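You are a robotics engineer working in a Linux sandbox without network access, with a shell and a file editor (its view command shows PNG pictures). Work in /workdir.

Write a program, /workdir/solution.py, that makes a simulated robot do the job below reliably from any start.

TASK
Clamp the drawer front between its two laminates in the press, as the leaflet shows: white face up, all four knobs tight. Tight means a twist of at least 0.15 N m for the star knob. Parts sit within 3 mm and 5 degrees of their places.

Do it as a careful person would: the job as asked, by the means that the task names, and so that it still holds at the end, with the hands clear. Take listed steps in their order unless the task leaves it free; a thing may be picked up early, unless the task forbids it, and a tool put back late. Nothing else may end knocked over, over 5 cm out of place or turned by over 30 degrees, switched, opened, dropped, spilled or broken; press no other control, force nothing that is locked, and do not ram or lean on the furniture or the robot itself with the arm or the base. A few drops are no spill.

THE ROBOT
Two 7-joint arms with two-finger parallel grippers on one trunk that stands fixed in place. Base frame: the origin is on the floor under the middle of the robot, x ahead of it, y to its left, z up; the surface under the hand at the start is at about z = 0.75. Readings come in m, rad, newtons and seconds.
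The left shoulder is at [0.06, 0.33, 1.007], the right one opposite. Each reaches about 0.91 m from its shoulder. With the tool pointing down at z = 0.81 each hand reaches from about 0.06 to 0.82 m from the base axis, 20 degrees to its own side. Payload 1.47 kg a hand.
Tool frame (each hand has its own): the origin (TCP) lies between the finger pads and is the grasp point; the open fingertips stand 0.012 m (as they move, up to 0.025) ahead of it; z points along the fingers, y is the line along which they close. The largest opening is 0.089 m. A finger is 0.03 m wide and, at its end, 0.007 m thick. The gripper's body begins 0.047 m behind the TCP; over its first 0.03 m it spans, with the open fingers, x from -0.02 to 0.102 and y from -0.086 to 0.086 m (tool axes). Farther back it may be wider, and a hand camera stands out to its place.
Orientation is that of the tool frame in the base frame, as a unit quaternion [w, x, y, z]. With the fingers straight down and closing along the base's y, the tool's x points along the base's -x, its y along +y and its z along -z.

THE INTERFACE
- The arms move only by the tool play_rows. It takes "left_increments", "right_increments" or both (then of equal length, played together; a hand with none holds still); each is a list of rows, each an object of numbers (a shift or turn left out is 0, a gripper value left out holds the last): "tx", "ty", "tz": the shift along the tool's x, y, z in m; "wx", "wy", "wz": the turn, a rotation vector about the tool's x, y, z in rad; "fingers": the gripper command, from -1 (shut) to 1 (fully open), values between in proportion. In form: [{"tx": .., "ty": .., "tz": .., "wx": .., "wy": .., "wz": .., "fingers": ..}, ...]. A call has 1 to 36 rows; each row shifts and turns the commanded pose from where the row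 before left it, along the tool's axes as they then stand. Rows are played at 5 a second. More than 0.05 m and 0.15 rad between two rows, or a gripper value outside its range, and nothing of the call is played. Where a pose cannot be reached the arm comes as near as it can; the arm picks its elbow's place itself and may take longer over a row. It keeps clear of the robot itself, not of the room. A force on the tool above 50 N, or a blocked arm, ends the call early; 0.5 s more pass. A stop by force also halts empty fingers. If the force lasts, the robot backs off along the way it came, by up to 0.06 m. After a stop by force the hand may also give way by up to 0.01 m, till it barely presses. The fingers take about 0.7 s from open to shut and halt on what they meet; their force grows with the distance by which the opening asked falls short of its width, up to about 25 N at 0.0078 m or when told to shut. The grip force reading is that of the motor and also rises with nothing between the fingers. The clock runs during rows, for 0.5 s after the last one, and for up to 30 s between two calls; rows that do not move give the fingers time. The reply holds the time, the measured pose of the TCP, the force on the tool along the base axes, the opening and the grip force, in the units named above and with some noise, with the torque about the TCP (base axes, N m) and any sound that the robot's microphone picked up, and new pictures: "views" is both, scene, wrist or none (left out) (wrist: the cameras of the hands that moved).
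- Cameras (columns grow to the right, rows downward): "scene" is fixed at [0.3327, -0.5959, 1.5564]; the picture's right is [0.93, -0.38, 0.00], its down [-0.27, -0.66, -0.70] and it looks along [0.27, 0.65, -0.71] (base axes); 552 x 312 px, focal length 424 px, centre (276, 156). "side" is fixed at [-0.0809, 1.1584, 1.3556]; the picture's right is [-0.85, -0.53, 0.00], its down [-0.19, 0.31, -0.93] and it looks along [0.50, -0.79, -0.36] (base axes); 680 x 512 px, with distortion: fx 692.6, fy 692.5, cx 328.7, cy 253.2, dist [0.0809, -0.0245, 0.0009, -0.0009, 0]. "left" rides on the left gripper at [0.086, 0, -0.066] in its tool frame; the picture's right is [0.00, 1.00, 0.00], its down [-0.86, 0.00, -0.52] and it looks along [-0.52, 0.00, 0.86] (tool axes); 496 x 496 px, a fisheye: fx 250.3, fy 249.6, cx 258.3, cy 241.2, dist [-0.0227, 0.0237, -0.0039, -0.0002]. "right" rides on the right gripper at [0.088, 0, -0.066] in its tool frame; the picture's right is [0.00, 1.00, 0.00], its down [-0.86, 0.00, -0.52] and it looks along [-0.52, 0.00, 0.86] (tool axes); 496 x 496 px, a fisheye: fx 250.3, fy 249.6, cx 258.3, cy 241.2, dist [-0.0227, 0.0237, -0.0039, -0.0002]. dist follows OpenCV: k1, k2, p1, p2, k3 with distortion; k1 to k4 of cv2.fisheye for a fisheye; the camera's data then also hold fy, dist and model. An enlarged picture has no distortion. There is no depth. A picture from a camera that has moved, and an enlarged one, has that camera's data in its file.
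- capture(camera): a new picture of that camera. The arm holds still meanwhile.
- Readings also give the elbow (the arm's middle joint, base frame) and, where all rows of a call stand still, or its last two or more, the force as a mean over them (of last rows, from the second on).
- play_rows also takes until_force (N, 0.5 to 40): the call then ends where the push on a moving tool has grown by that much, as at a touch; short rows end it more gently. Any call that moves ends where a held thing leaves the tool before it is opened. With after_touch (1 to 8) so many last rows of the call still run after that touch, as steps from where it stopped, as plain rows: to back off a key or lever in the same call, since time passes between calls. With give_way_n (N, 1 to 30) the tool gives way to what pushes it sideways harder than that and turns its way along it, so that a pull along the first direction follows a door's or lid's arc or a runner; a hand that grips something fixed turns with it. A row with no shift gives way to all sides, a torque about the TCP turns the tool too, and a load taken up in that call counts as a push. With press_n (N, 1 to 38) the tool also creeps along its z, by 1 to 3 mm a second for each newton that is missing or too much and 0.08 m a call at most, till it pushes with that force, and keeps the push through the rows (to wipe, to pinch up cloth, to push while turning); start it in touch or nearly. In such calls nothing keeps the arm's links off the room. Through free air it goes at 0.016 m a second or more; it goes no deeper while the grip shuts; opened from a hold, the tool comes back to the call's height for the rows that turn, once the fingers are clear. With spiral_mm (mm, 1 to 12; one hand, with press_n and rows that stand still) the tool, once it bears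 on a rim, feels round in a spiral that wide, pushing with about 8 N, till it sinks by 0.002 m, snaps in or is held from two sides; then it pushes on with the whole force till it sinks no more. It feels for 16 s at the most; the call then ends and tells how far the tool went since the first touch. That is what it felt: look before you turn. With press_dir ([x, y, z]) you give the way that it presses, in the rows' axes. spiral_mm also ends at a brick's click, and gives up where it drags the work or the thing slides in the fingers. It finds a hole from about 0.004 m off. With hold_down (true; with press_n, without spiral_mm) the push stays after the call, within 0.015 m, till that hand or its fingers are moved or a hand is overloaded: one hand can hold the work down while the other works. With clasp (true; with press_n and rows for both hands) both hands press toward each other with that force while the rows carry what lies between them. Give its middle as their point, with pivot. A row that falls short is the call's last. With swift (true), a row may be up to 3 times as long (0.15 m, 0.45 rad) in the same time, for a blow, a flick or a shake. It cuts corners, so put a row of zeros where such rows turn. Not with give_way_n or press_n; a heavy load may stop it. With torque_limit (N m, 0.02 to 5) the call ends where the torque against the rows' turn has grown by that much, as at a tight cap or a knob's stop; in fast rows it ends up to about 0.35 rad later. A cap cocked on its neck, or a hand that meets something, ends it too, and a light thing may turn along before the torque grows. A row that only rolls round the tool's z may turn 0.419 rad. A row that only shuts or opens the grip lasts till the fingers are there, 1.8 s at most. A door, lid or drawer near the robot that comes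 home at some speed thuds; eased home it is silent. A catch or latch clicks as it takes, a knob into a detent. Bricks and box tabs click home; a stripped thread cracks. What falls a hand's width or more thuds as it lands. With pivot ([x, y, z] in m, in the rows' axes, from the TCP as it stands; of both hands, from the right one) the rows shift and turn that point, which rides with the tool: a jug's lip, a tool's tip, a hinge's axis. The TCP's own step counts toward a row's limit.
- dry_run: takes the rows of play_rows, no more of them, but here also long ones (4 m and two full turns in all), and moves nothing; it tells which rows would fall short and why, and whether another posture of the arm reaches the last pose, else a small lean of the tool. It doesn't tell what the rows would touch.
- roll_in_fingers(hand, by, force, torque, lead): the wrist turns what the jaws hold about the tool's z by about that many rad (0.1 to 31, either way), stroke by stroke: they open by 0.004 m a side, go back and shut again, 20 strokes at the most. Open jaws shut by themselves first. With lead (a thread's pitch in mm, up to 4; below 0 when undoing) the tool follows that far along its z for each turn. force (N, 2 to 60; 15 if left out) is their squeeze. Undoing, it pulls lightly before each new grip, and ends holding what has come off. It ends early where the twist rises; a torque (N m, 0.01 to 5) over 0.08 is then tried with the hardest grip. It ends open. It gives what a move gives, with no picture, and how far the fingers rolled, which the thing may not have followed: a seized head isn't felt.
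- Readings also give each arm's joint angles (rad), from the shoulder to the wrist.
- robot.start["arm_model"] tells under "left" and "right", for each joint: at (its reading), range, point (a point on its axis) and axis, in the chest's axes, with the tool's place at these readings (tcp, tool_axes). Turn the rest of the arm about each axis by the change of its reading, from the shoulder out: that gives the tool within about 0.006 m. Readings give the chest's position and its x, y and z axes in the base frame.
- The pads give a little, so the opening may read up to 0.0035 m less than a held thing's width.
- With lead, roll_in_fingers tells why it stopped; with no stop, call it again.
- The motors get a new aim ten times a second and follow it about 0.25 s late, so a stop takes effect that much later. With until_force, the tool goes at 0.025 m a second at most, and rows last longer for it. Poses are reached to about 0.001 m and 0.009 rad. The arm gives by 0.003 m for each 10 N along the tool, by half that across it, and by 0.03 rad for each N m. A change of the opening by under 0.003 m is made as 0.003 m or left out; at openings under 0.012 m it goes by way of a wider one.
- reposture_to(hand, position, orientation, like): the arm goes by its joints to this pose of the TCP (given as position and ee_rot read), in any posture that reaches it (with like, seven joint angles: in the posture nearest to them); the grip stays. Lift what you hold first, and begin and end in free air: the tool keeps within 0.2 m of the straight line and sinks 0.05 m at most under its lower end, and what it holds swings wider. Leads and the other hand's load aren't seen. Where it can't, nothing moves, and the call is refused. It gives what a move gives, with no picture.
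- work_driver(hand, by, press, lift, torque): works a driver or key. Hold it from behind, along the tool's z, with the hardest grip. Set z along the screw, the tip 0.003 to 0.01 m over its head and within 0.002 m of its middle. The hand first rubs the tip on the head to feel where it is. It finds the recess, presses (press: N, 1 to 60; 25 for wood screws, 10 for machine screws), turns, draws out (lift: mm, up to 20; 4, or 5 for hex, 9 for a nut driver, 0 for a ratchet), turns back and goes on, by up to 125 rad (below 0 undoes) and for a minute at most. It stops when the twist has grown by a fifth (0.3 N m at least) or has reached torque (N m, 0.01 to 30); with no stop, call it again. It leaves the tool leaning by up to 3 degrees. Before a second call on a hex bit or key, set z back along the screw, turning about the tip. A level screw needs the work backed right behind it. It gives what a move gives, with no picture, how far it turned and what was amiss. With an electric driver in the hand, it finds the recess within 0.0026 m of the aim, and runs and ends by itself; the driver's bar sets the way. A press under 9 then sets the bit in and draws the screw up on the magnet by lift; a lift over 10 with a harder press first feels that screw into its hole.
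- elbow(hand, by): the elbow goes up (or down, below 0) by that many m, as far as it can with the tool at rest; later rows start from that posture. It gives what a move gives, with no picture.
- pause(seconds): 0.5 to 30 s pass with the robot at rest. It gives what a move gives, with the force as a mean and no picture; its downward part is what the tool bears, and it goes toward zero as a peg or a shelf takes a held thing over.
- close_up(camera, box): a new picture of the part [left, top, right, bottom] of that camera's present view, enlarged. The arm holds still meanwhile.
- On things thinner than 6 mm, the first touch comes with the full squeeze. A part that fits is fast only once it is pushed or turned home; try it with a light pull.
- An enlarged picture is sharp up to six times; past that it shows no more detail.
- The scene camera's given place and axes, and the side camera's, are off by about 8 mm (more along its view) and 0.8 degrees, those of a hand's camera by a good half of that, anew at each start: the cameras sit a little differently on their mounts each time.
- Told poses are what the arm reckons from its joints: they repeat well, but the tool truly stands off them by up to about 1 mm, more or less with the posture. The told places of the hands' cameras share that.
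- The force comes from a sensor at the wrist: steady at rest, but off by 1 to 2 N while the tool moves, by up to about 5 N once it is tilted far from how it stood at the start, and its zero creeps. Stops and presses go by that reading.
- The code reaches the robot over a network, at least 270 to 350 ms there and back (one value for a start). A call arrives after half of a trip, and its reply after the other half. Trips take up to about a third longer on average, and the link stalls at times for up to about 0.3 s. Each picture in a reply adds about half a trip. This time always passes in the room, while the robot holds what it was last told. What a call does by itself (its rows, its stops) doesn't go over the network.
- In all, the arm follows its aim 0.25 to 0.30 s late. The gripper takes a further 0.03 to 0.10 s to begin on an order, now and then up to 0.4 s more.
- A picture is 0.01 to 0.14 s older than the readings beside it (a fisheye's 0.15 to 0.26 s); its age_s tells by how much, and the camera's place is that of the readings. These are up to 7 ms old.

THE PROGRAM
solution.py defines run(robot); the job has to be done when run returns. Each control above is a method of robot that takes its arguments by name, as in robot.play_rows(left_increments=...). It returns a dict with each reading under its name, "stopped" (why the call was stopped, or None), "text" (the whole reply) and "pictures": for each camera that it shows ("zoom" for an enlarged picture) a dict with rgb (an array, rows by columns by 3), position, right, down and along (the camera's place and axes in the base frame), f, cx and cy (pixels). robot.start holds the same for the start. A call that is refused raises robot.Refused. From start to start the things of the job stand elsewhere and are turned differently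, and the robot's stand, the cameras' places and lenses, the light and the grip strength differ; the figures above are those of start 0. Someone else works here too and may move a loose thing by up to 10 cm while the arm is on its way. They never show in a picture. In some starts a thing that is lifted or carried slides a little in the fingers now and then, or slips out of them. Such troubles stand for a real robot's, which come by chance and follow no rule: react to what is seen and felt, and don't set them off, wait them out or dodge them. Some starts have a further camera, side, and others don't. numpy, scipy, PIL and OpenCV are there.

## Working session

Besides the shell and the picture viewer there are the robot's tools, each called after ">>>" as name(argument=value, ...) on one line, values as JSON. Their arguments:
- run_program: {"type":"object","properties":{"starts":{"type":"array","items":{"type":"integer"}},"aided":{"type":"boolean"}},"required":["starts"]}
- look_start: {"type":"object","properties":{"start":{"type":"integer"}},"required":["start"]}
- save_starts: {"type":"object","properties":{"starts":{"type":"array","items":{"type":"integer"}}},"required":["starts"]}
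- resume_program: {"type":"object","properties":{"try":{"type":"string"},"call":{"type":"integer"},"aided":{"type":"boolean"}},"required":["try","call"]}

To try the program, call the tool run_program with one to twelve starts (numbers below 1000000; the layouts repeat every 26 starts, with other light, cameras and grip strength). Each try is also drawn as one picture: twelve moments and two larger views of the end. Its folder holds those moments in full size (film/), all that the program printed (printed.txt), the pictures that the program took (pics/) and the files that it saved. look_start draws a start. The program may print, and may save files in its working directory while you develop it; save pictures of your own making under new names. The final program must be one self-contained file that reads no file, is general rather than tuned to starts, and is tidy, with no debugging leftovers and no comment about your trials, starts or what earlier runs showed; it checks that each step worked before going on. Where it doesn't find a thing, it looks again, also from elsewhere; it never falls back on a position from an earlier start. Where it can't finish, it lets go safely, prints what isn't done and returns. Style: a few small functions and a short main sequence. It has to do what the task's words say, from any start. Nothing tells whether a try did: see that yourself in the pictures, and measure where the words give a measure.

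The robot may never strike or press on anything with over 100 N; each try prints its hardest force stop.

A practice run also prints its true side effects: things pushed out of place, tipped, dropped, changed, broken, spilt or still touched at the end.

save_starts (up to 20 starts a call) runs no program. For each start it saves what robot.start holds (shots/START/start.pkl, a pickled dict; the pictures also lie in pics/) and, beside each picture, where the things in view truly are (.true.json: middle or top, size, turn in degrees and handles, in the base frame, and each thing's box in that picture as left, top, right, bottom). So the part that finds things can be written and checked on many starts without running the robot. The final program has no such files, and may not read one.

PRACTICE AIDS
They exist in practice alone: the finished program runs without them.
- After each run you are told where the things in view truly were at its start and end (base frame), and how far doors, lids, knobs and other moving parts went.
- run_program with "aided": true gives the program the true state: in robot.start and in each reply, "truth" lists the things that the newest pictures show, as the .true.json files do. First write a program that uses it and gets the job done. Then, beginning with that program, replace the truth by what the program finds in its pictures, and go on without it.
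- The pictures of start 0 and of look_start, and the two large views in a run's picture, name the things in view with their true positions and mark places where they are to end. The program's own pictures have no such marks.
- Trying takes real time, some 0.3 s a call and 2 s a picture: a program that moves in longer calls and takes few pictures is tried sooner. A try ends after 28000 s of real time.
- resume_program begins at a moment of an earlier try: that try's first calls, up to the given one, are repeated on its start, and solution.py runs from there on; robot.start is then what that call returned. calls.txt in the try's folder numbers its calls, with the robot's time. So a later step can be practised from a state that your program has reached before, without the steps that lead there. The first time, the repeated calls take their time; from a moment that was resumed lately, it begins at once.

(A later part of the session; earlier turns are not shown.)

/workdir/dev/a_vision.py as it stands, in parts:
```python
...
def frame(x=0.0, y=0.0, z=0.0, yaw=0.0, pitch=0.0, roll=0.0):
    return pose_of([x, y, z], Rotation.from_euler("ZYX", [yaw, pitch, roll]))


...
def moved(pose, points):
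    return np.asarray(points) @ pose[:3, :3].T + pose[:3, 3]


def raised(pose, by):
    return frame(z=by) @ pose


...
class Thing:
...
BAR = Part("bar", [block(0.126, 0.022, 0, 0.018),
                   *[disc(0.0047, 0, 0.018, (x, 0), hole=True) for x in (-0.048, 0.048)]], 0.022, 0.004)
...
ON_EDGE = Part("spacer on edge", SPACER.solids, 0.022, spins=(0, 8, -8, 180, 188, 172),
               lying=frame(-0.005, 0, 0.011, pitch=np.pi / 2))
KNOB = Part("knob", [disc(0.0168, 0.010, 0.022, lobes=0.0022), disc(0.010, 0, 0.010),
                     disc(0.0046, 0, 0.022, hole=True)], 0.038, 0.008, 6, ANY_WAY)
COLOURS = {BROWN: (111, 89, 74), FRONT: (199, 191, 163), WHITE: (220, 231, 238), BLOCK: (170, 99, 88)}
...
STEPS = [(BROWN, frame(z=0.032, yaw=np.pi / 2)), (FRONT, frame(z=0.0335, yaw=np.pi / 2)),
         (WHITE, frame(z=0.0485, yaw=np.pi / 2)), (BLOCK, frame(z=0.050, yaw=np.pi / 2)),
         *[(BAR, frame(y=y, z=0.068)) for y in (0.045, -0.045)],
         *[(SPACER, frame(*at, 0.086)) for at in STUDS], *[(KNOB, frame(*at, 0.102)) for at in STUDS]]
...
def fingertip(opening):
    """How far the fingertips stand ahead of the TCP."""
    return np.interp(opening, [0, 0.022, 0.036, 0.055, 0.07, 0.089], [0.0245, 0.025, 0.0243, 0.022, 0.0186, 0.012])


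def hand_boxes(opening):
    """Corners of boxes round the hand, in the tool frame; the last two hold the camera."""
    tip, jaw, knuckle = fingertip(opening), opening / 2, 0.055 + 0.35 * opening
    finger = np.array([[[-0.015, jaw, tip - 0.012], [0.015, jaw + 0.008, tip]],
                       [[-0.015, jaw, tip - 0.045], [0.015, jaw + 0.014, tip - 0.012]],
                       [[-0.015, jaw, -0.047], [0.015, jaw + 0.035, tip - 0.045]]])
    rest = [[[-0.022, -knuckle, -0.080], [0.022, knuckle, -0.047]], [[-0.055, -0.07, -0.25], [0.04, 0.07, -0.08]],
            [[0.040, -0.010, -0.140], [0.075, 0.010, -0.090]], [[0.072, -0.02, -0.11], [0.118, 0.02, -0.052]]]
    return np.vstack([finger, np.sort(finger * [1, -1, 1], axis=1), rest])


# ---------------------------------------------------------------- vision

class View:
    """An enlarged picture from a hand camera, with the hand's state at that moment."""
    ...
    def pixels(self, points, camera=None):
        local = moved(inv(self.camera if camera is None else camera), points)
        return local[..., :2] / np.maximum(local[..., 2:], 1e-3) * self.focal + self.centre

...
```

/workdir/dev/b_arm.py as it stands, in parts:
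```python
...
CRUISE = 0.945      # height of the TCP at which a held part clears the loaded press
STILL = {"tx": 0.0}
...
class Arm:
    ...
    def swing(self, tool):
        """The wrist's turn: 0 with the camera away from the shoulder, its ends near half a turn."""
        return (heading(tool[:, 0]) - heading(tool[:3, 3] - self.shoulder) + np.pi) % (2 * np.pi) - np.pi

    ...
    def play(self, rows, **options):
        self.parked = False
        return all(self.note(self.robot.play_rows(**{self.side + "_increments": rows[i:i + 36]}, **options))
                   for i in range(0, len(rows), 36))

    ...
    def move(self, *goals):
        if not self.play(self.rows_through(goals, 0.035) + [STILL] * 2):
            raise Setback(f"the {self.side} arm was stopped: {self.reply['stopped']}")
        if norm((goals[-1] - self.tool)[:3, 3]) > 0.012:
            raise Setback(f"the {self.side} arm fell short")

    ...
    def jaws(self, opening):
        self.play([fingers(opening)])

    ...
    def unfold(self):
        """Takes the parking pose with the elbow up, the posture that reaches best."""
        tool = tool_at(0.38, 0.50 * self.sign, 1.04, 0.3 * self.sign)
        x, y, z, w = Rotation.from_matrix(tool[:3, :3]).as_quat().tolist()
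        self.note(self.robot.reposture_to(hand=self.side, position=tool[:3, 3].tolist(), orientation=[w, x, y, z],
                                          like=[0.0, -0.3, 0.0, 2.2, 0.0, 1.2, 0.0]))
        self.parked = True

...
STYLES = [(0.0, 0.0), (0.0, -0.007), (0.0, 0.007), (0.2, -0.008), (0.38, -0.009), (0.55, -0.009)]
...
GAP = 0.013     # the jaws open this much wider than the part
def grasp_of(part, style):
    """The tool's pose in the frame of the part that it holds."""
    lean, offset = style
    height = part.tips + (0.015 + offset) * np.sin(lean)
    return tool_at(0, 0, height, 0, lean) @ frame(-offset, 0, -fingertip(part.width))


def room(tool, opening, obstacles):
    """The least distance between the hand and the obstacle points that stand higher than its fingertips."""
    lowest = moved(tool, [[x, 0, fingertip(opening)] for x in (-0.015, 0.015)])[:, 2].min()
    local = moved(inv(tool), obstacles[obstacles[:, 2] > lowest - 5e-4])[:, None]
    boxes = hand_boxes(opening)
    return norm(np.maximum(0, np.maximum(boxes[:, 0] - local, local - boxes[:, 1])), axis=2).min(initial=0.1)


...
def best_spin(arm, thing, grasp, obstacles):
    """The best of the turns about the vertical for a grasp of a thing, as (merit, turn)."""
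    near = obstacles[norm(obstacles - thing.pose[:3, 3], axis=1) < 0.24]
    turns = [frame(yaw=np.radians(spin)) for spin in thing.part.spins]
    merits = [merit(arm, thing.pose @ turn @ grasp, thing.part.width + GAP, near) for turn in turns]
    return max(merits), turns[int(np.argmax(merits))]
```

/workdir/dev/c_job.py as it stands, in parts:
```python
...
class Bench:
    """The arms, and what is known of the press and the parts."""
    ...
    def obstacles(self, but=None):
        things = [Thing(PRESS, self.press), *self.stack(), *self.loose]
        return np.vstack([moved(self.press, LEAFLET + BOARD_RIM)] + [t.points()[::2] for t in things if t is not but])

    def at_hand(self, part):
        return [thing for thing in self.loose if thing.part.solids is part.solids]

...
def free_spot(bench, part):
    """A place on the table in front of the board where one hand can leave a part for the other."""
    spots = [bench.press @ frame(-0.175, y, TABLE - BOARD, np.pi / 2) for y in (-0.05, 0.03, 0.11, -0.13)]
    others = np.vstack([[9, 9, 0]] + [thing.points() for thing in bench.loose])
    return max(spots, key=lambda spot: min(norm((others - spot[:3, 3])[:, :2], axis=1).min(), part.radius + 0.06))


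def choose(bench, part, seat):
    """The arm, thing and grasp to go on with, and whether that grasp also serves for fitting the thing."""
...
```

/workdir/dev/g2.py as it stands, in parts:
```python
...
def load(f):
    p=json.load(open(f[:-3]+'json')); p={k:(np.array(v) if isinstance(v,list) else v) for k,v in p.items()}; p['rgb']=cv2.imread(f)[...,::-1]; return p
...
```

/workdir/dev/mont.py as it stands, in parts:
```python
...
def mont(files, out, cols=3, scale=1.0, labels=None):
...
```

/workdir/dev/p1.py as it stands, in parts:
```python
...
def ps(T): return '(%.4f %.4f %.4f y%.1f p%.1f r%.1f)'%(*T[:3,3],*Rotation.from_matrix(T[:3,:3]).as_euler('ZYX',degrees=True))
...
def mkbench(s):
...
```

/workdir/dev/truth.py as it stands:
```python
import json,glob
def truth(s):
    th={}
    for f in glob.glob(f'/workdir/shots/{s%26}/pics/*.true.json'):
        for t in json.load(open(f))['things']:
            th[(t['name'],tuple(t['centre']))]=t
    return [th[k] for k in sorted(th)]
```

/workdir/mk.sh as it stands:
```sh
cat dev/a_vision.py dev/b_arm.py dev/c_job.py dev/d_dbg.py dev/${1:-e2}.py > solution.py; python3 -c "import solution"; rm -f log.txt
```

```bash
cd /workdir && cat dev/e1.py | head -60; ls runs/006_start0 runs/006_start0/film; head -c 2500 runs/006_start0/printed.txt
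```

```text
import time
def rep(A,p,yaw,like):
    R=orient(yaw); q=Rot.from_matrix(R).as_quat()
    r=A.upd(A.r.reposture_to(hand=A.side,position=list(map(float,p)),orientation=[q[3],*q[:3]],like=like)); A.cp,A.cR=np.array(p,float),R
    print('REP',A.p,A.q,r['t'],A.extra())
def run(robot):
    L=Arm(robot,'left'); Rr=Arm(robot,'right')
    P=np.array([0.595,0.115])
    rep(L,[0.5,0.35,0.98],90,[0,0.2,0,1.8,0,1.1,-1.5])
    rep(Rr,[0.55,-0.2,0.98],-90,[0.2,0.2,0,1.8,0,1.1,-1.5])
    A=Rr
    c=np.array([0.63,-0.114]); zg=0.768+.004+tip(.022)
    A.go([*c,0.92],orient(183.1),fingers=0); A.go([*c,0.86]); print(A.q)
    A.go([*c,zg],step=0.01,until_force=8); A.grip(0.0)
    A.go([*c,0.92]); c=P+[0,-.045]; A.go([*c,0.92],orient(180)); A.go([*c,0.882+.004+tip(.022)]); shot(A,[*c,0.89],130,'bar');print(A.q)
    for i in range(3):
        A.upd(robot.pause(seconds=0.5)); print('pause',(A.p-A.cp)*1000)
    for d in ([.0003,0,0],[.0003,0,0],[0,.0003,0],[-.0006,-.0003,0]):
        A.go(A.cp+d)
    A.go([*c,0.836+.004+tip(.022)-.002],step=0.003,until_force=5);A.grip(0.034); A.go([*c,0.93]); shot(A,[*c,0.85],130,'bar')
    c=np.array([0.605,-0.169]); zg=0.768+.0015+tip(.022)
    A.go([*c,0.92],orient(-90),fingers=-0.1); A.go([*c,0.84]); print(A.q)
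    A.go([*c,zg],step=0.01,until_force=8); A.grip(0.0)
    A.go([*c,0.92]); c=P+[-.048,-.045]; A.go([*c,0.92],orient(-90)); A.go([*c,0.882+.0015+tip(.022)]); shot(A,[*c,0.885],50,'spacer'); print(A.q)
    for d in ([.001,0],[.002,0],[-.001,0],[-.002,0],[0,.001],[0,.002],[0,-.001],[0,-.002],[.003,0]):
        A.go([*c+d,0.881+.0015+tip(.022)]); 
        A.go([*c+d,0.872+.0015+tip(.022)],step=0.002,until_force=4); print('OFFSET',d,'bottom',A.p[2]-.0015-tip(.022), A.f); A.cp=np.array([*c+d,A.p[2]])
        if d!=[.003,0]: A.go([*c+d,0.881+.0015+tip(.022)])
    r=A.rows([{'tx':0}]*5,press_n=8,spiral_mm=4); print(r['text']); A.sync()
    A.grip(0.034); A.go([*c,0.93]); shot(A,[*c,0.86],60,'spacer')
    A.go([0.42,0.0,0.9]);print(A.q); A.go([0.42,0.0,0.79]);print(A.q);A.go([0.42,0.0,0.9]);print(A.q); A.go([0.7,-0.2,0.9]);print(A.q);A.go([0.4,-0.4,1.0]);print(A.q);A.go([0.6,-0.2,0.9]);print(A.q)
    A.upd(robot.elbow(hand='right',by=0.1));print('elbow',A.q,A.p,A.extra())
    A.go([0.4,-0.4,1.0])
    A=L
    c=np.array([0.725,0.22]); zg=0.768+.008+tip(.035)
    A.go([*c-[.03,0],0.92],orient(30),fingers=0.1); A.go([*c,0.85]); print(A.q)
    A.go([*c,zg],step=0.01,until_force=8); A.grip(0.0)
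    A.go([*c,0.85]); A.go([*c-[.03,0],0.92]);c=P+[-.048,-.045]; A.go([*c,0.92],orient(90)); A.go([*c,0.882+.008+tip(.035)]); shot(A,[*c,0.885],60,'knob')
    for i in range(3):
        A.go([*A.cp[:2],0.864+.008+tip(.035)],step=0.002,until_force=4)
    A.grip(0.05); A.go([*c,0.93]); shot(A,[*c,0.885],60,'knob')
    A.go([*c,0.871+.008+tip(.035)])
    for i in range(3):
        t=time.time()
        r=A.upd(robot.roll_in_fingers(hand='left',by=31,force=15,torque=0.25,lead=1.25)); print(r['stopped'],'|',[l for l in r['text'].split('\n') if not l.startswith(('right_','left_','chest'))],A.p,A.w,A.f,time.time()-t); A.sync()
        shot(A,[*c,0.885],60,'knob')
runs/006_start0:
calls.txt
film
film.png
log.pkl
pics
printed.txt
solution.py

runs/006_start0/film:
00_0s.png
01_7s.png
02_21s.png
03_27s.png
04_33s.png
05_40s.png
06_55s.png
07_61s.png
08_66s.png
09_71s.png
10_82s.png
11_87s.png
left go [0.565 0.115 0.96 ] err mm [-0.3  0.1 -0.6] rot [0. 0. 0.] q [ 1.168  0.396 -0.904  1.716  0.333  1.192 -2.965] F [-0.1  0.1 -0.5] w 0.0888 None
left go [0.5738 0.0938 0.96  ] err mm [-0.5 -0.7  0.1] rot [ 0.     0.    -0.003] q [ 1.243  0.532 -1.028  1.621  0.473  1.262 -2.225] F [ 0.  -0.3  0.1] w 0.0888 None
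left go [0.595 0.085 0.96 ] err mm [ 0.  -0.4  0.6] rot [-0.003  0.    -0.   ] q [ 1.208  0.675 -1.096  1.489  0.607  1.349 -1.503] F [ 0.  -0.2 -0.1] w 0.0888 None
left go [0.6162 0.0938 0.96  ] err mm [-0.2  0.2  0.7] rot [ 0.004 -0.002  0.002] q [ 1.171  0.806 -1.201  1.388  0.742  1.438 -0.796] F [ 0.3 -0.5  0.2] w 0.0888 None
left go [0.625 0.115 0.96 ] err mm [ 0.1  1.3 -1. ] rot [-0.    -0.002 -0.004] q [ 1.157  0.881 -1.3    1.379  0.841  1.492 -0.089] F [ 0.2 -0.4  0.1] w 0.0888 None
left go [0.6162 0.1362 0.96  ] err mm [ 0.3 -1.   0.5] rot [-0.004  0.     0.006] q [ 1.22   0.939 -1.436  1.457  0.932  1.527  0.6  ] F [0.1 0.  0.2] w 0.0888 None
left go [0.595 0.145 0.96 ] err mm [-0.3 -0.  -0.1] rot [-0.001 -0.001 -0.006] q [ 1.316  1.016 -1.583  1.567  1.018  1.583  1.319] F [0.7 0.  0.2] w 0.0888 None
left go [0.54  0.115 0.95 ] err mm [-0.3  0.6  0. ] rot [-0.003 -0.003  0.007] q [ 1.538  0.642 -1.396  1.801  0.665  1.286 -0.827] F [ 0.2 -0.2  0. ] w 0.0888 None
left go [0.54  0.115 0.93 ] err mm [-0.2 -0.3 -0.1] rot [-0.004 -0.001 -0.001] q [ 1.581  0.18  -1.155  2.14   0.073  0.695 -2.738] F [ 0.6 -0.6  0.3] w 0.0888 None
left go [0.595 0.19  0.93 ] err mm [ 0.3 -0.1 -0.8] rot [ 0.003  0.003 -0.   ] q [ 1.189  0.607 -1.168  1.728  0.6    1.213 -1.709] F [ 0.4 -0.6  0.6] w 0.0888 None
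left go [0.595 0.15  0.93 ] err mm [0.1 0.4 0.1] rot [-0.001 -0.    -0.003] q [ 1.281  0.874 -1.204  1.484  0.379  1.379 -1.457] F [0.2 0.  0.3] w 0.0888 None
left go [0.65 0.22 0.93] err mm [-1.2 -3.3  0.6] rot [-0.002  0.006  0.008] q [ 0.449  0.494 -0.33   1.506  0.166  1.175 -3.06 ] F [-0.5 -1.4  1. ] w 0.0888 None
left go [0.42 0.22 0.9 ] err mm [ 0.6  1.9 -1.5] rot [ 0.004 -0.01  -0.009] q [ 0.581 -0.236 -0.283  2.491 -0.087  0.869 -2.424] F [ 0.  -0.1  0.4] w 0.0888 None
left go [0.42  0.22  0.785] err mm [ 0.  -0.1  0.5] rot [-0.004 -0.001 -0.001] q [ 0.59   0.061 -0.29   2.587  0.033  0.499 -2.52 ] F [ 0.  -0.5  0.5] w 0.0888 None
left grip 0.089 0.0888 0.1 [0.4196 0.2199 0.7856] [ 0.1 -0.4  0.3]
left go [0.42  0.22  0.755] err mm [-0.2 -0.3  7.9] rot [ 0.002 -0.002 -0.   ] q [ 0.581  0.134 -0.269  2.592  0.086  0.421 -2.557] F [ 0.4 -0.2
```

View /workdir/runs/006_start0/film.png

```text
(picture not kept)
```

```bash
cd /workdir && ls v/ | head -80; for r in 007 008; do echo == $r; sed -n '/^def run/,$p' runs/${r}_start0/solution.py | cut -c1-260; done; cat dev/base.py | head -60
```

```text
cand.pkl
l007.png
l008.png
l009.png
m1.png
m2.png
== 007
def run(robot):
    L=Arm(robot,'left'); Rr=Arm(robot,'right')
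    T={t['name']:t for t in robot.start['truth']}
    P=np.array([0.595,0.115])
    Rr.go([0.35,-0.35,1.0])
    for name,zb,h,zt,dip in (('brown backing laminate',0.778,.0015,0.800,-.003),('plywood drawer front',0.778,.015,0.8015,.002),('white face laminate',0.778,.0015,0.8165,-.003),('red pressing block',0.778,.018,0.818,.003)):
        c=np.array(T[name]['centre'][:2]); y0=0 if name[0]!='r' else 180
        zg=zb+dip+tip(.055)
        L.go([*c,0.92],orient(y0),fingers=0.6); L.go([*c,0.86]); shot(L,[*c,0.78],130,name)
        L.go([*c,zg],step=0.01,until_force=8); L.grip(0.0)
        L.go([*c,zg+0.02],step=0.01); shot(L,[*c,0.80],130,name)
        L.go([*c,0.92]); L.go([*P,0.92],orient(90)); shot(L,[*P,0.90],150,name)
        L.go([*P,0.86]);  shot(L,[*P,0.84],150,name)
        L.go([*P,zt+dip+tip(.055)-0.002],step=0.003,until_force=4); print('expected',zt+dip+tip(.055)); L.grip(0.066)
        L.go([*P,0.92]); shot(L,[*P,0.80],150,name)
    c=np.array([0.63,-0.114]); zg=0.768+.004+tip(.022)
    L.go([*c,0.92],orient(183),fingers=0); L.go([*c,0.86]); shot(L,[*c,0.78],130,'bar')
    L.go([*c,zg],step=0.01,until_force=8); L.grip(0.0)
    L.go([*c,0.92]); c=P+[0,.045]; L.go([*c,0.92],orient(180)); L.go([*c,0.882+.004+tip(.022)]); shot(L,[*c,0.89],130,'bar')
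    L.go([*c,0.836+.004+tip(.022)-.002],step=0.003,until_force=4);L.grip(0.034); L.go([*c,0.93]); shot(L,[*c,0.85],130,'bar')
== 008
def run(robot):
    L=Arm(robot,'left'); Rr=Arm(robot,'right')
    P=np.array([0.595,0.115])
    L.go([0.45,0.35,0.95],orient(90))
    A=Rr
    c=np.array([0.63,-0.114]); zg=0.768+.004+tip(.022)
    A.go([*c,0.92],orient(3),fingers=0); A.go([*c,0.86]); shot(A,[*c,0.78],130,'bar')
    A.go([*c,zg],step=0.01,until_force=8); A.grip(0.0)
    A.go([*c,0.92]); c=P+[0,-.045]; A.go([*c,0.92],orient(0)); A.go([*c,0.882+.004+tip(.022)]); shot(A,[*c,0.89],130,'bar')
    A.go([*c,0.836+.004+tip(.022)-.002],step=0.003,until_force=5);A.grip(0.034); A.go([*c,0.93]); shot(A,[*c,0.85],130,'bar')
    c=np.array([0.605,-0.169]); zg=0.768+.0015+tip(.022)
    A.go([*c,0.92],orient(-90),fingers=-0.1); A.go([*c,0.84]); shot(A,[*c,0.78],60,'spacer')
    A.go([*c,zg],step=0.01,until_force=8); A.grip(0.0)
    A.go([*c,0.92]); c=P+[-.048,-.045]; A.go([*c,0.92],orient(0)); A.go([*c,0.882+.0015+tip(.022)]); shot(A,[*c,0.885],50,'spacer')
    A.go([*c,0.854+.0015+tip(.022)-.002],step=0.003,until_force=5);A.grip(0.034); A.go([*c,0.93]); shot(A,[*c,0.86],60,'spacer')
    A.go([0.4,-0.3,0.98])
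    A=L
    c=np.array([0.725,0.22]); zg=0.768+.008+tip(.035)
    A.go([*c-[.03,0],0.92],orient(0),fingers=0.2); A.go([*c,0.85]); shot(A,[*c,0.78],60,'knob')
    A.go([*c,zg],step=0.01,until_force=8); A.grip(0.0);  shot(A,[*c,0.78],60,'knob')
    A.go([*c,0.85]); A.go([*c-[.03,0],0.92]);c=P+[-.048,-.045]; A.go([*c,0.92],orient(20)); A.go([*c,0.882+.008+tip(.035)]); shot(A,[*c,0.885],60,'knob')
    A.go([*c,0.87+.008+tip(.035)],step=0.002,until_force=4); shot(A,[*c,0.885],60,'knob')
    for i in range(5):
        r=A.upd(robot.roll_in_fingers(hand='left',by=6.3 if i==0 else 25,force=15,torque=0.25,lead=1.25)); print(r['text'][:100],'...',A.extra(),A.p,A.w,A.f); A.sync()
        shot(A,[*c,0.885],60,'knob')
import numpy as np, cv2, pickle
from scipy.spatial.transform import Rotation as Rot
np.set_printoptions(precision=4,suppress=True,linewidth=200)
DOWN=np.diag([-1.,1,-1])
def orient(yaw=0,tilt=0,az=0):
    """yaw about vertical; then lean the fingers by tilt toward azimuth az (deg)"""
    a=np.radians(az); ax=np.array([np.sin(a),-np.cos(a),0])
    return Rot.from_rotvec(ax*np.radians(tilt)).as_matrix()@Rot.from_euler('z',yaw,degrees=True).as_matrix()@DOWN
def tip(w): return np.interp(w,[0,.022,.036,.055,.07,.089],[.0245,.025,.0243,.022,.0186,.012])
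LOG=[]
class Arm:
    def __init__(s,robot,side):
        s.r=robot; s.side=side; s.upd(robot.start); s.cp,s.cR=s.p,s.R
    def upd(s,r):
        s.last=r
        s.p=np.array(r[s.side+'_position']); q=r[s.side+'_ee_rot']; s.R=Rot.from_quat([*q[1:],q[0]]).as_matrix()
        s.w=r[s.side+'_width']; s.f=np.array(r[s.side+'_force']); s.q=np.array(r[s.side+'_joint angles'])
        return r
    def sync(s): s.cp,s.cR=s.p,s.R
    def rows(s,rows,**k):
        return s.upd(s.r.play_rows(**{s.side+'_increments':rows},**k))
    def path(s,p,R=None,step=0.04,turn=0.14,fingers=None):
        R=s.cR if R is None else R
        d=np.array(p)-s.cp; w=Rot.from_matrix(s.cR.T@R).as_rotvec()
        n=int(max(1,np.ceil(np.linalg.norm(d)/step),np.ceil(np.linalg.norm(w)/turn)))
        rows=[]
        for i in range(n):
            Ri=s.cR@Rot.from_rotvec(w*i/n).as_matrix()
            row=dict(zip(('tx','ty','tz','wx','wy','wz'),map(float,[*(Ri.T@d/n),*(w/n)])))
            if fingers is not None: row['fingers']=fingers
            rows.append(row)
        return rows
    def go(s,p,R=None,step=0.04,turn=0.14,fingers=None,rest=2,**k):
        R=s.cR if R is None else R
        r=s.rows(s.path(p,R,step,turn,fingers)+[{'tx':0.}]*(0 if k else rest),**k)
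        s.cp,s.cR=np.array(p,float),R
        if r['stopped']: s.cp=s.p
        print(s.side,'go',np.round(p,4),'err',np.round((s.p-p)*1000,1),'rot',np.round(Rot.from_matrix(R.T@s.R).as_rotvec(),3),'q7',s.q[6],'F',s.f,'w',s.w,(r['stopped'] or '')[:70],s.extra())
        return r
    def extra(s):
        return {k:v for k,v in s.last.items() if not any(k.endswith(e) for e in ('position','ee_rot','force','torque','width','angles','elbow','axes',"tool's z of")) and k not in('t','text','pictures','truth','stopped')}
    def grip(s,w,**k):
        r=s.rows([{'fingers':float(np.clip(w/0.089*2-1,-1,1))}],**k)
        print(s.side,'grip',w,s.w,r[s.side+'_grasp_force'],s.p,s.f,s.extra())
        return r
    def zoom(s,box):
        s.z=s.r.close_up(camera=s.side,box=box); return s.z['pictures']['zoom']
    def cap(s):
        s.z=s.r.capture(camera=s.side); return s.z['pictures'][s.side]
def shot(A,c,half,tag=''):
    R=A.R; pos=A.p+R@[0.086,0,-0.066]; right=R[:,1]; down=R@[-0.856,0,-0.517]; along=R@[-0.517,0,0.856]
    v=np.array(c)-pos; x=np.array([v@right,v@down,v@along]); th=np.arctan2(np.hypot(*x[:2]),x[2]); u=x[:2]/np.hypot(*x[:2])*th*250+[258,241]
    z=A.zoom([max(0,u[0]-half),max(0,u[1]-half),min(496,u[0]+half),min(496,u[1]+half)])
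    LOG.append(dict(pic=z,p=A.p,R=A.R,q=A.q,w=A.w,side=A.side,tag=tag,truth=A.z.get('truth')))
    pickle.dump(LOG,open('log.pkl','wb'))
    for t in A.z.get('truth',[]):
        if tag and tag in t['name']: print('   truth',t)
```

```bash
cd /workdir && cat > dev/e3.py <<'E'
def run(robot):
    bench=Bench(robot)
    for arm in bench.arms: arm.unfold()
    arm=bench.arms[0]; cam=robot.start['pictures']['scene']
    p=np.array([0.45,0.05,1.0]); out=[]
    for side in (0,1):
        x=p-cam['position']; x/=norm(x); y=np.cross([0,0,-1],x); y/=norm(y); z=np.cross(x,y)
        T=np.eye(4); T[:3,:3]=np.c_[x,y,z]; T[:3,3]=p
        if side: T=T@frame(yaw=np.pi/2 if (T[:3,1]@[1,0,0])>0 else -np.pi/2)
        arm.move(T)
        for w in ((0.089,0.069,0.051,0.035,0.0) if not side else (0.035,)):
            arm.jaws(w); arm.play([STILL]*3)
            c=moved(arm.tool,[0,0,-0.05])-cam['position']; u=np.array([c@cam['right'],c@cam['down']])/(c@cam['along'])*cam['f']+[cam['cx'],cam['cy']]
            z=robot.close_up(camera='scene',box=[u[0]-60,u[1]-55,u[0]+60,u[1]+55])['pictures']['zoom']
            out.append((z,arm.tool,arm.opening))
    _pk.dump(out,open('hand.pkl','wb'))
E
sh mk.sh e3
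```

```text
(no output)
```

>>> run_program(starts=[0])

```text
start 0: the program ran to its end; ended at 36 s after 22 calls; force stops 0; side effects: none; picture: runs/013_start0/film.png
truly, at the start (base frame, m): brown backing laminate middle [0.605, 0.275, 0.779], turned 0.0 degrees; plywood drawer front middle [0.605, 0.361, 0.785], turned 0.0 degrees; white face laminate middle [0.605, 0.447, 0.779], turned 0.0 degrees; red pressing block middle [0.605, -0.045, 0.787], turned 0.0 degrees; clamping bar middle [0.63, -0.114, 0.777], turned -177.0 degrees; clamping bar middle [0.741, -0.228, 0.777], turned -92.0 degrees; steel spacer middle [0.484, -0.178, 0.773], turned -32.0 degrees; steel spacer middle [0.605, -0.169, 0.773], turned -76.0 degrees; steel spacer middle [0.57, -0.231, 0.773], turned -142.0 degrees; steel spacer middle [0.701, -0.17, 0.773], turned 70.0 degrees; star knob middle [0.725, 0.22, 0.779], turned -90.0 degrees; star knob middle [0.725, 0.15, 0.779], turned -90.0 degrees; star knob middle [0.725, 0.08, 0.779], turned -90.0 degrees; star knob middle [0.725, 0.01, 0.779], turned -90.0 degrees; laminate chip middle [0.39, -0.165, 0.751], turned -30.0 degrees; laminate press middle [0.595, 0.115, 0.823], turned -90.0 degrees
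truly, at the end (base frame, m): brown backing laminate middle [0.605, 0.275, 0.779], turned 0.0 degrees; plywood drawer front middle [0.605, 0.361, 0.785], turned 0.0 degrees; white face laminate middle [0.605, 0.447, 0.779], turned 0.0 degrees; red pressing block middle [0.605, -0.045, 0.787], turned 0.0 degrees; clamping bar middle [0.63, -0.114, 0.777], turned -177.0 degrees; clamping bar middle [0.741, -0.228, 0.777], turned -92.0 degrees; steel spacer middle [0.484, -0.178, 0.773], turned -32.0 degrees; steel spacer middle [0.605, -0.169, 0.773], turned -76.0 degrees; steel spacer middle [0.57, -0.231, 0.773], turned -142.0 degrees; steel spacer middle [0.701, -0.17, 0.773], turned 70.0 degrees; star knob middle [0.725, 0.22, 0.779], turned -90.0 degrees; star knob middle [0.725, 0.15, 0.779], turned -90.0 degrees; star knob middle [0.725, 0.08, 0.779], turned -90.0 degrees; star knob middle [0.725, 0.01, 0.779], turned -90.0 degrees; laminate press middle [0.595, 0.115, 0.823], turned -90.0 degrees; laminate chip middle [0.39, -0.165, 0.751], turned -30.0 degrees
truly, parts that move: grinder pad turns from 0 (shut) to 360 (open) degrees: 0 at the start, 0 to 0 on the way, 0 at the end
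```

```bash
cd /workdir && cat > dev/h1.py <<'E'
from vt import *
out=pickle.load(open('runs/013_start0/hand.pkl','rb')); ims=[]
OFF=np.array([float(a) for a in sys.argv[1:3]] or [0,0])
for k,(z,T,w) in enumerate(out):
    v=View(z,np.eye(4),T,w); g=0.0004
    a,b=np.meshgrid(np.arange(-0.11,0.11,g),np.arange(-0.14,0.04,g))
    P=np.dstack([0*a,a,b]) if k<5 else np.dstack([a+0.03,0*a,b])
    u=(v.pixels(moved(T,P))+OFF).astype(np.float32)
    im=cv2.remap((v.image**2).astype(np.uint8)[...,::-1].copy(),u[...,0],u[...,1],cv2.INTER_CUBIC)
    im=(255*(im/255.)**0.6).astype(np.uint8)
    for lo,hi in hand_boxes(w):
        i=1 if k<5 else 0; o=0 if k<5 else 0.03
        cv2.rectangle(im,(int((lo[i]-o+0.11)/g),int((lo[2]+0.14)/g)),(int((hi[i]-o+0.11)/g),int((hi[2]+0.14)/g)),(0,0,255),1)
    ims.append(im)
mont(ims,'v/m1.png',3,1)
E
cat dev/mont.py; python3 dev/h1.py
```

```text
import sys, cv2, numpy as np
def mont(files, out, cols=3, scale=1.0, labels=None):
    ims=[cv2.imread(f) if isinstance(f,str) else f for f in files]
    ims=[cv2.resize(i,None,fx=scale,fy=scale,interpolation=cv2.INTER_AREA if scale<1 else cv2.INTER_CUBIC) for i in ims]
    h=max(i.shape[0] for i in ims); w=max(i.shape[1] for i in ims)
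    rows=(len(ims)+cols-1)//cols
    M=np.zeros((rows*h,cols*w,3),np.uint8)
    for k,i in enumerate(ims):
        r,c=divmod(k,cols); M[r*h:r*h+i.shape[0],c*w:c*w+i.shape[1]]=i
        t=labels[k] if labels else (files[k][-22:] if isinstance(files[k],str) else str(k))
        cv2.putText(M,t,(c*w+3,r*h+14),0,0.45,(0,255,255),1)
    cv2.imwrite(out,M)
if __name__=='__main__':
    mont(sys.argv[4:],sys.argv[1],int(sys.argv[2]),float(sys.argv[3]))
```

View /workdir/v/m1.png

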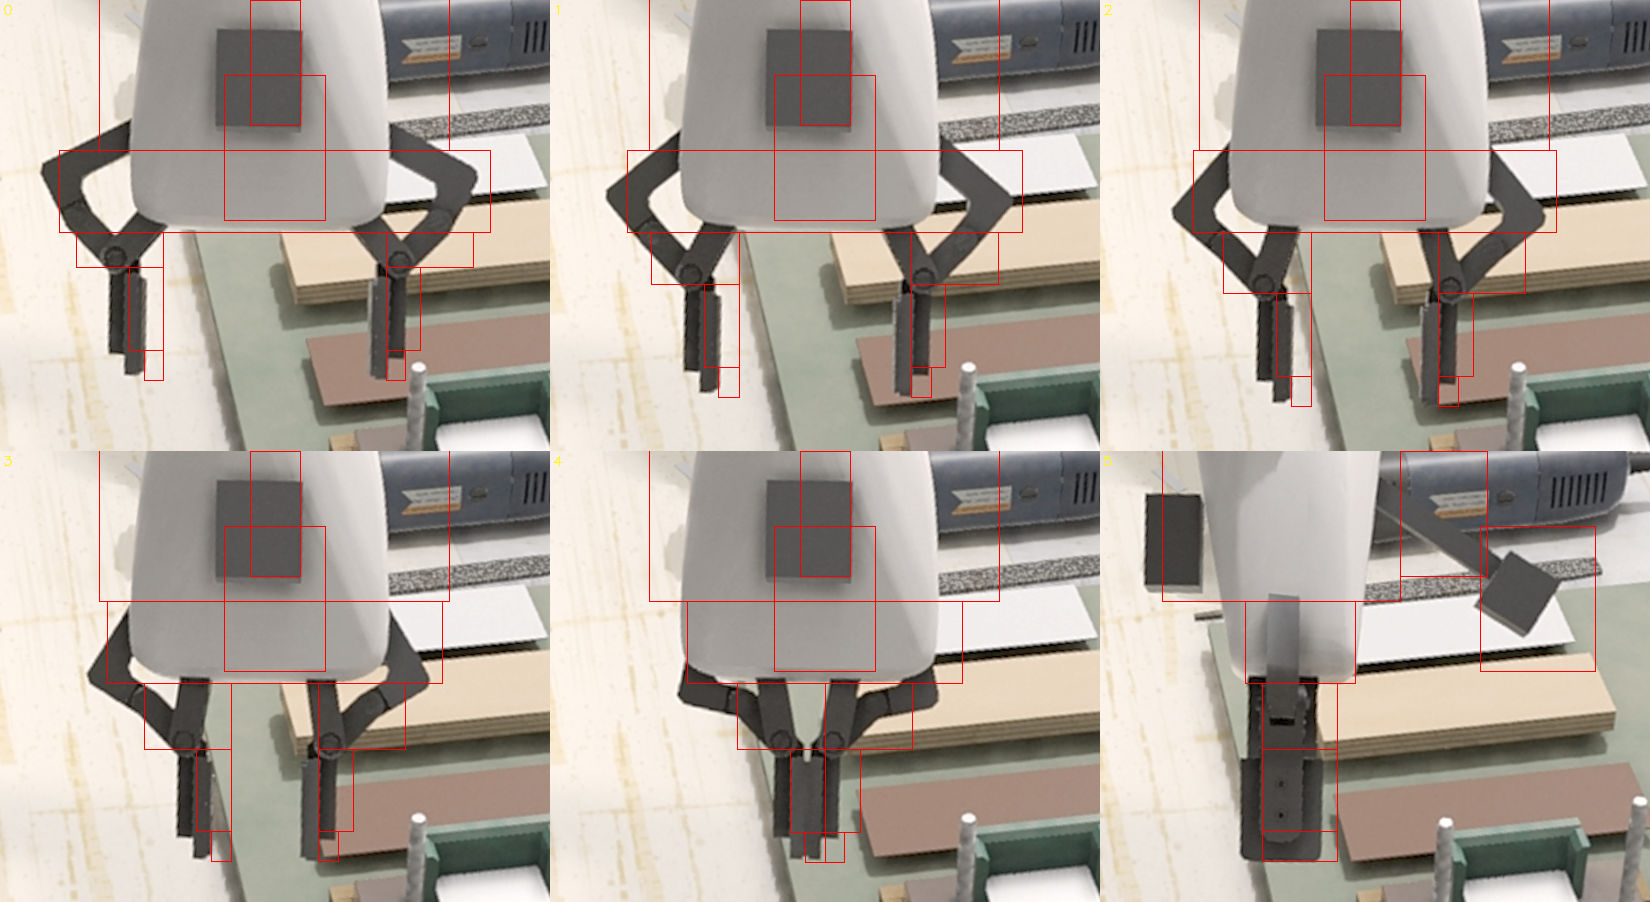

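```bash
cd /workdir && python3 - <<'E'
s=open('dev/a_vision.py').read()
a=s.index('def hand_boxes'); b=s.index('# ---------------------------------------------------------------- vision')
s=s[:a]+'''def hand_boxes(opening):
    """Corners of boxes round the hand, in the tool frame; the last two hold the camera."""
    tip, jaw = fingertip(opening), opening / 2
    link = np.linspace([0, jaw + 0.011, tip - 0.050], [0, 0.048 + 0.4 * opening, tip - 0.069 - 0.2 * opening], 7)
    finger = np.array([[[-0.015, jaw, tip - 0.010], [0.015, jaw + 0.008, tip]],
                       [[-0.015, jaw, -0.047], [0.015, jaw + 0.014, tip - 0.010]],
                       *[[point - [0.007, 0.005, 0.005], point + [0.007, 0.005, 0.005]] for point in link]])
    rest = [[[-0.022, -0.053, -0.080], [0.024, 0.053, -0.047]], [[-0.055, -0.058, -0.25], [0.04, 0.058, -0.08]],
            [[0.040, -0.010, -0.140], [0.075, 0.010, -0.090]], [[0.074, -0.018, -0.11], [0.114, 0.018, -0.060]]]
    return np.vstack([finger, np.sort(finger * [1, -1, 1], axis=1), rest])


'''+s[b:]
open('dev/a_vision.py','w').write(s)
E
cat > dev/p2.py <<'E'
from p1 import *
import time
for s in map(int,sys.argv[1:]):
    b=mkbench(s); line=[]; t0=time.time()
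    for part,seat in STEPS:
        for k in range(4):
            try: arm,thing,grasp,direct=choose(b,part,seat)
            except Setback as e: line.append('FAIL '+part.name); break
            tool=thing.pose@grasp
            lean=np.degrees(abs(np.arcsin(tool[2,0]))); rm=room(tool,thing.part.width+GAP,b.obstacles(but=thing))
            b.loose.remove(thing)
            d='%s%s%s'%(thing.part.name[:3] if thing.part is not ON_EDGE else 'EDGE',arm.side[0].upper(),'/%d'%lean if lean>1 else '')+('(%.1f)'%(rm*1e3) if rm<0.005 else '')
            if direct:
                m,turn=best_spin(arm,Thing(part,b.press@seat),grasp,b.obstacles()); rm=room(b.press@seat@turn@grasp,part.width+GAP,b.obstacles())
                line.append(d+('[%.1f]'%(rm*1e3) if rm<0.005 else '')); b.fitted.append(Thing(part,seat)); break
            line.append(d+'>'); b.loose.append(Thing(part,free_spot(b,part)))
    print(s,' '.join(line),'%.0fs'%(time.time()-t0))
E
seq 0 25 | xargs -P 8 -n 2 python3 dev/p2.py | sort -n; nproc
```

```text
0 broL draL whiL redL barL/21 barR spaL spaR/11 spaR/11 spaR knoL knoL/11 knoL/11 knoL/31(3.8) 20s
1 broL draL whiL redR barR/11 barR spaL/11 spaR spaR spaR/21 knoL knoR/21 knoL/11 knoL/31(3.8) 17s
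2 broL draL whiL redL barL/11 barR spaR/21 spaR/11 spaR/21 spaR knoL knoL/11 knoL FAIL knob 19s
3 broL draL whiL redL barR/21 barR(4.7) spaL spaR/11 spaR/11 spaR/11 knoL knoL/11 knoL/11 knoL 20s
4 broL draL whiL redR barR/11 barR spaR/11 spaR spaR spaR knoL knoR/21 knoL/11 knoL/31(3.8) 17s
5 broL draL whiL redL barL/11 barR/21 spaL spaR/11 spaR/11 spaR knoL knoL/11 knoL knoL/31(3.8) 20s
6 broL draL whiL redL barL/11 barR spaR/21 spaR/21 spaR/11(1.5) EDGER> spaR knoL knoR/21 knoL/11 knoL/31(3.8) 19s
7 broL draL whiL redL barL/11 barR spaL spaR/11 spaR/11 spaR/21 knoL knoL/11 knoL/11 knoL/31(3.8) 17s
8 broL draL whiL redL barL/11 barR spaR/21 spaR/11 EDGER> spaL EDGER> spaR knoL knoL/11 knoL/11 knoL/31(3.8) 21s
9 broL draL whiL redL barL/11 barR spaL spaR/11 spaR/11 spaR knoL knoL/11 knoL/11 knoL/31(3.8) 18s
10 broL draL whiL redL barL barL spaL/11 spaL spaL/21 spaR/11 knoL knoL/11 knoL knoL 23s
11 broL draL whiL redL barL barR/21 spaL/11 spaL/21 spaR/21 spaR/21 knoL knoL/11 knoL knoL 20s
12 broL draL whiL redL barL barL/21 spaL spaR/21 spaR/21 spaR/31 knoL knoL/11 knoL knoL 22s
13 broL draL whiL redL barL/11 barR spaL/11 spaR/11 spaR/11 spaR knoL knoL/11 knoL/11 knoL/31(3.8) 17s
14 broL draL whiL redR barR barR spaR/11 spaR spaR spaR/21 knoL/11 knoR/11 knoR/11 knoL/31(3.8) 16s
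15 broL draL whiL redL barL/11 barR spaL spaR/11 spaR/11 spaR knoL knoL/11 knoL/11 knoL/31(3.8) 19s
16 broL draL whiL redL barL/11 barR spaL/11 spaR/11 spaR/11 spaR/11 knoL knoL/11 knoL/11 knoL/31(3.8) 10s
17 broL draL whiL redR barR barR spaR/11 spaR spaR/21 EDGER> spaR knoL/11 knoR/11 knoR/11 knoL/31(3.8) 9s
18 broL draL whiL redL barL(2.6) barR/21 spaL/11 spaL/11 spaL/11 spaR knoL knoL/11 knoL knoL/21 14s
19 broL draL whiL redL barL/11 barR spaL spaR/11 spaR/11 spaR/21 knoL knoL/11 knoL/11 knoL/31(3.8) 8s
20 broL draL whiL redL barL/11 barR/21 spaL/11 spaR/11 spaR/11 spaR knoL knoL/11 knoL/11 knoL/31(3.8) 11s
21 broL draL whiL redL barL FAIL bar spaL spaL/11 spaR/21 EDGER> spaL knoL knoL knoL/11 knoL(2.4) 10s
24 broL draL whiL redL barL barR/31 spaL spaR/21 spaR/21 spaR/11 knoL knoL/11 knoL knoL 12s
25 broL draL whiL redL barL/11 barR/31 spaL spaR/11 spaR/11 spaR/11 knoL knoL/11 knoL/11 knoL 9s
2Traceback (most recent call last):
  File "/workdir/dev/p2.py", line 7, in <module>
    try: arm,thing,grasp,direct=choose(b,part,seat)
                                ~~~~~~^^^^^^^^^^^^^
  File "<string>", line 697, in choose
  File "<string>", line 609, in obstacles
  File "<string>", line 39, in moved
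TypeError: 'NoneType' object is not subscriptable
```

```bash
cd /workdir && cat > dev/p3.py <<'E'
from p1 import *
for s,part in ((2,KNOB),(21,BAR),(0,KNOB)):
    b=mkbench(s); print('layout',s,ps(b.press))
    if s==21:
        for t in b.loose: print('  ',t.part.name,ps(t.pose))
    b.loose=[t for t in b.loose if t.part not in COLOURS]
    for t in b.at_hand(part):
        print(ps(t.pose))
        for arm in b.arms:
            o=[]
            for st in STYLES:
                best=(-9,0,0)
                for sp in part.spins:
                    tool=t.pose@frame(yaw=np.radians(sp))@grasp_of(part,st)
                    spare=min(arm.spare(tool),arm.spare(raised(tool,CRUISE-tool[2,3]))); sw=arm.swing(tool)
                    if abs(sw)>(2.92 if st[0]<.1 else 1.9): continue
                    rm=room(tool,part.width+GAP,b.obstacles(but=t))
                    best=max(best,(min(spare,rm),spare,rm))
                o.append('%.0f/%.1f'%(best[1]*1e3,best[2]*1e3))
            print('    ',arm.side,o)
E
python3 dev/p3.py
```

```text
layout 2 (0.5950 0.1150 0.7680 y0.0 p0.0 r0.0)
(0.7090 0.0860 0.7680 y147.0 p0.0 r0.0)
     left ['-4/12.1', '2/7.6', '2/3.1', '10/8.0', '23/7.9', '34/7.9']
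     right ['-79/8.1', '-73/9.1', '-72/3.1', '-31/0.0', '16/0.0', '57/0.0']
(0.7250 0.0100 0.7680 y-90.0 p0.0 r0.0)
     left ['-47/19.9', '-41/0.0', '-40/2.0', '1/16.1', '25/17.3', '28/17.4']
     right ['-56/17.9', '-49/21.5', '-49/2.0', '-8/16.1', '39/18.9', '74/20.8']
(0.7250 0.1500 0.7680 y-90.0 p0.0 r0.0)
     left ['0/14.4', '6/6.4', '5/5.1', '24/14.6', '24/15.1', '32/15.8']
     right ['-127/14.2', '-120/2.7', '-120/1.1', '-79/0.0', '-33/0.0', '8/0.0']
(0.7250 0.2200 0.7680 y-90.0 p0.0 r0.0)
     left ['14/17.4', '20/20.5', '18/17.7', '22/17.0', '52/18.4', '100/19.8']
     right ['-168/17.4', '-162/17.7', '-162/11.5', '-121/16.8', '-74/6.9', '-34/0.0']
layout 21 (0.5950 0.1650 0.7680 y0.0 p0.0 r0.0)
   brown laminate (0.6050 0.3250 0.7780 y0.0 p0.0 r0.0)
   bar (0.6050 -0.0670 0.7680 y0.0 p0.0 r0.0)
   bar (0.7380 -0.0940 0.7680 y-84.0 p0.0 r0.0)
   drawer front (0.6050 0.4110 0.7780 y0.0 p0.0 r0.0)
   red block (0.6050 0.0050 0.7780 y0.0 p0.0 r0.0)
   knob (0.7050 0.0730 0.7680 y7.0 p0.0 r0.0)
   knob (0.7250 0.1300 0.7680 y-90.0 p0.0 r0.0)
   knob (0.7250 0.2000 0.7680 y-90.0 p0.0 r0.0)
   knob (0.7250 0.2700 0.7680 y-90.0 p0.0 r0.0)
   spacer (0.4580 -0.1960 0.7500 y-71.0 p0.0 r0.0)
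   spacer (0.5990 -0.1450 0.7680 y167.0 p0.0 r0.0)
   spacer on edge (0.6560 -0.2210 0.7500 y81.0 p0.0 r0.0)
   spacer (0.6730 -0.2030 0.7680 y-109.0 p0.0 r0.0)
   white laminate (0.6050 0.4970 0.7780 y0.0 p0.0 r0.0)
(0.6050 -0.0670 0.7680 y0.0 p0.0 r0.0)
     left ['14/35.8', '20/35.8', '20/35.8', '53/35.8', '91/35.9', '125/35.9']
     right ['80/35.8', '86/35.8', '74/35.8', '123/35.8', '166/35.9', '205/35.9']
(0.7380 -0.0940 0.7680 y-84.0 p0.0 r0.0)
     left ['-107/32.1', '-102/26.9', '-102/26.9', '-77/28.0', '-49/20.8', '-24/11.6']
     right ['-28/32.1', '-26/36.8', '-26/35.4', '-17/29.2', '-7/30.7', '-0/32.8']
layout 0 (0.5950 0.1150 0.7680 y0.0 p0.0 r0.0)
(0.7250 0.0100 0.7680 y-90.0 p0.0 r0.0)
     left ['-47/17.4', '-41/0.0', '-41/2.0', '1/15.4', '25/11.6', '56/13.6']
     right ['-56/17.4', '-49/21.5', '-49/2.0', '-8/7.9', '24/16.6', '58/19.8']
(0.7250 0.0800 0.7680 y-90.0 p0.0 r0.0)
     left ['-21/18.8', '-14/0.0', '-14/0.0', '16/14.1', '12/16.6', '24/16.5']
     right ['-89/18.8', '-83/13.1', '-82/1.8', '-41/3.9', '6/0.0', '9/6.6']
(0.7250 0.1500 0.7680 y-90.0 p0.0 r0.0)
     left ['-0/18.8', '6/6.4', '5/5.1', '24/14.6', '23/15.1', '32/15.8']
     right ['-127/18.8', '-120/9.6', '-120/1.1', '-79/0.0', '-33/0.0', '8/0.0']
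(0.7250 0.2200 0.7680 y-90.0 p0.0 r0.0)
     left ['14/17.4', '19/20.5', '18/17.7', '22/17.0', '52/18.4', '100/19.8']
     right ['-168/17.4', '-162/17.7', '-162/11.5', '-121/16.8', '-75/6.9', '-34/0.0']
```

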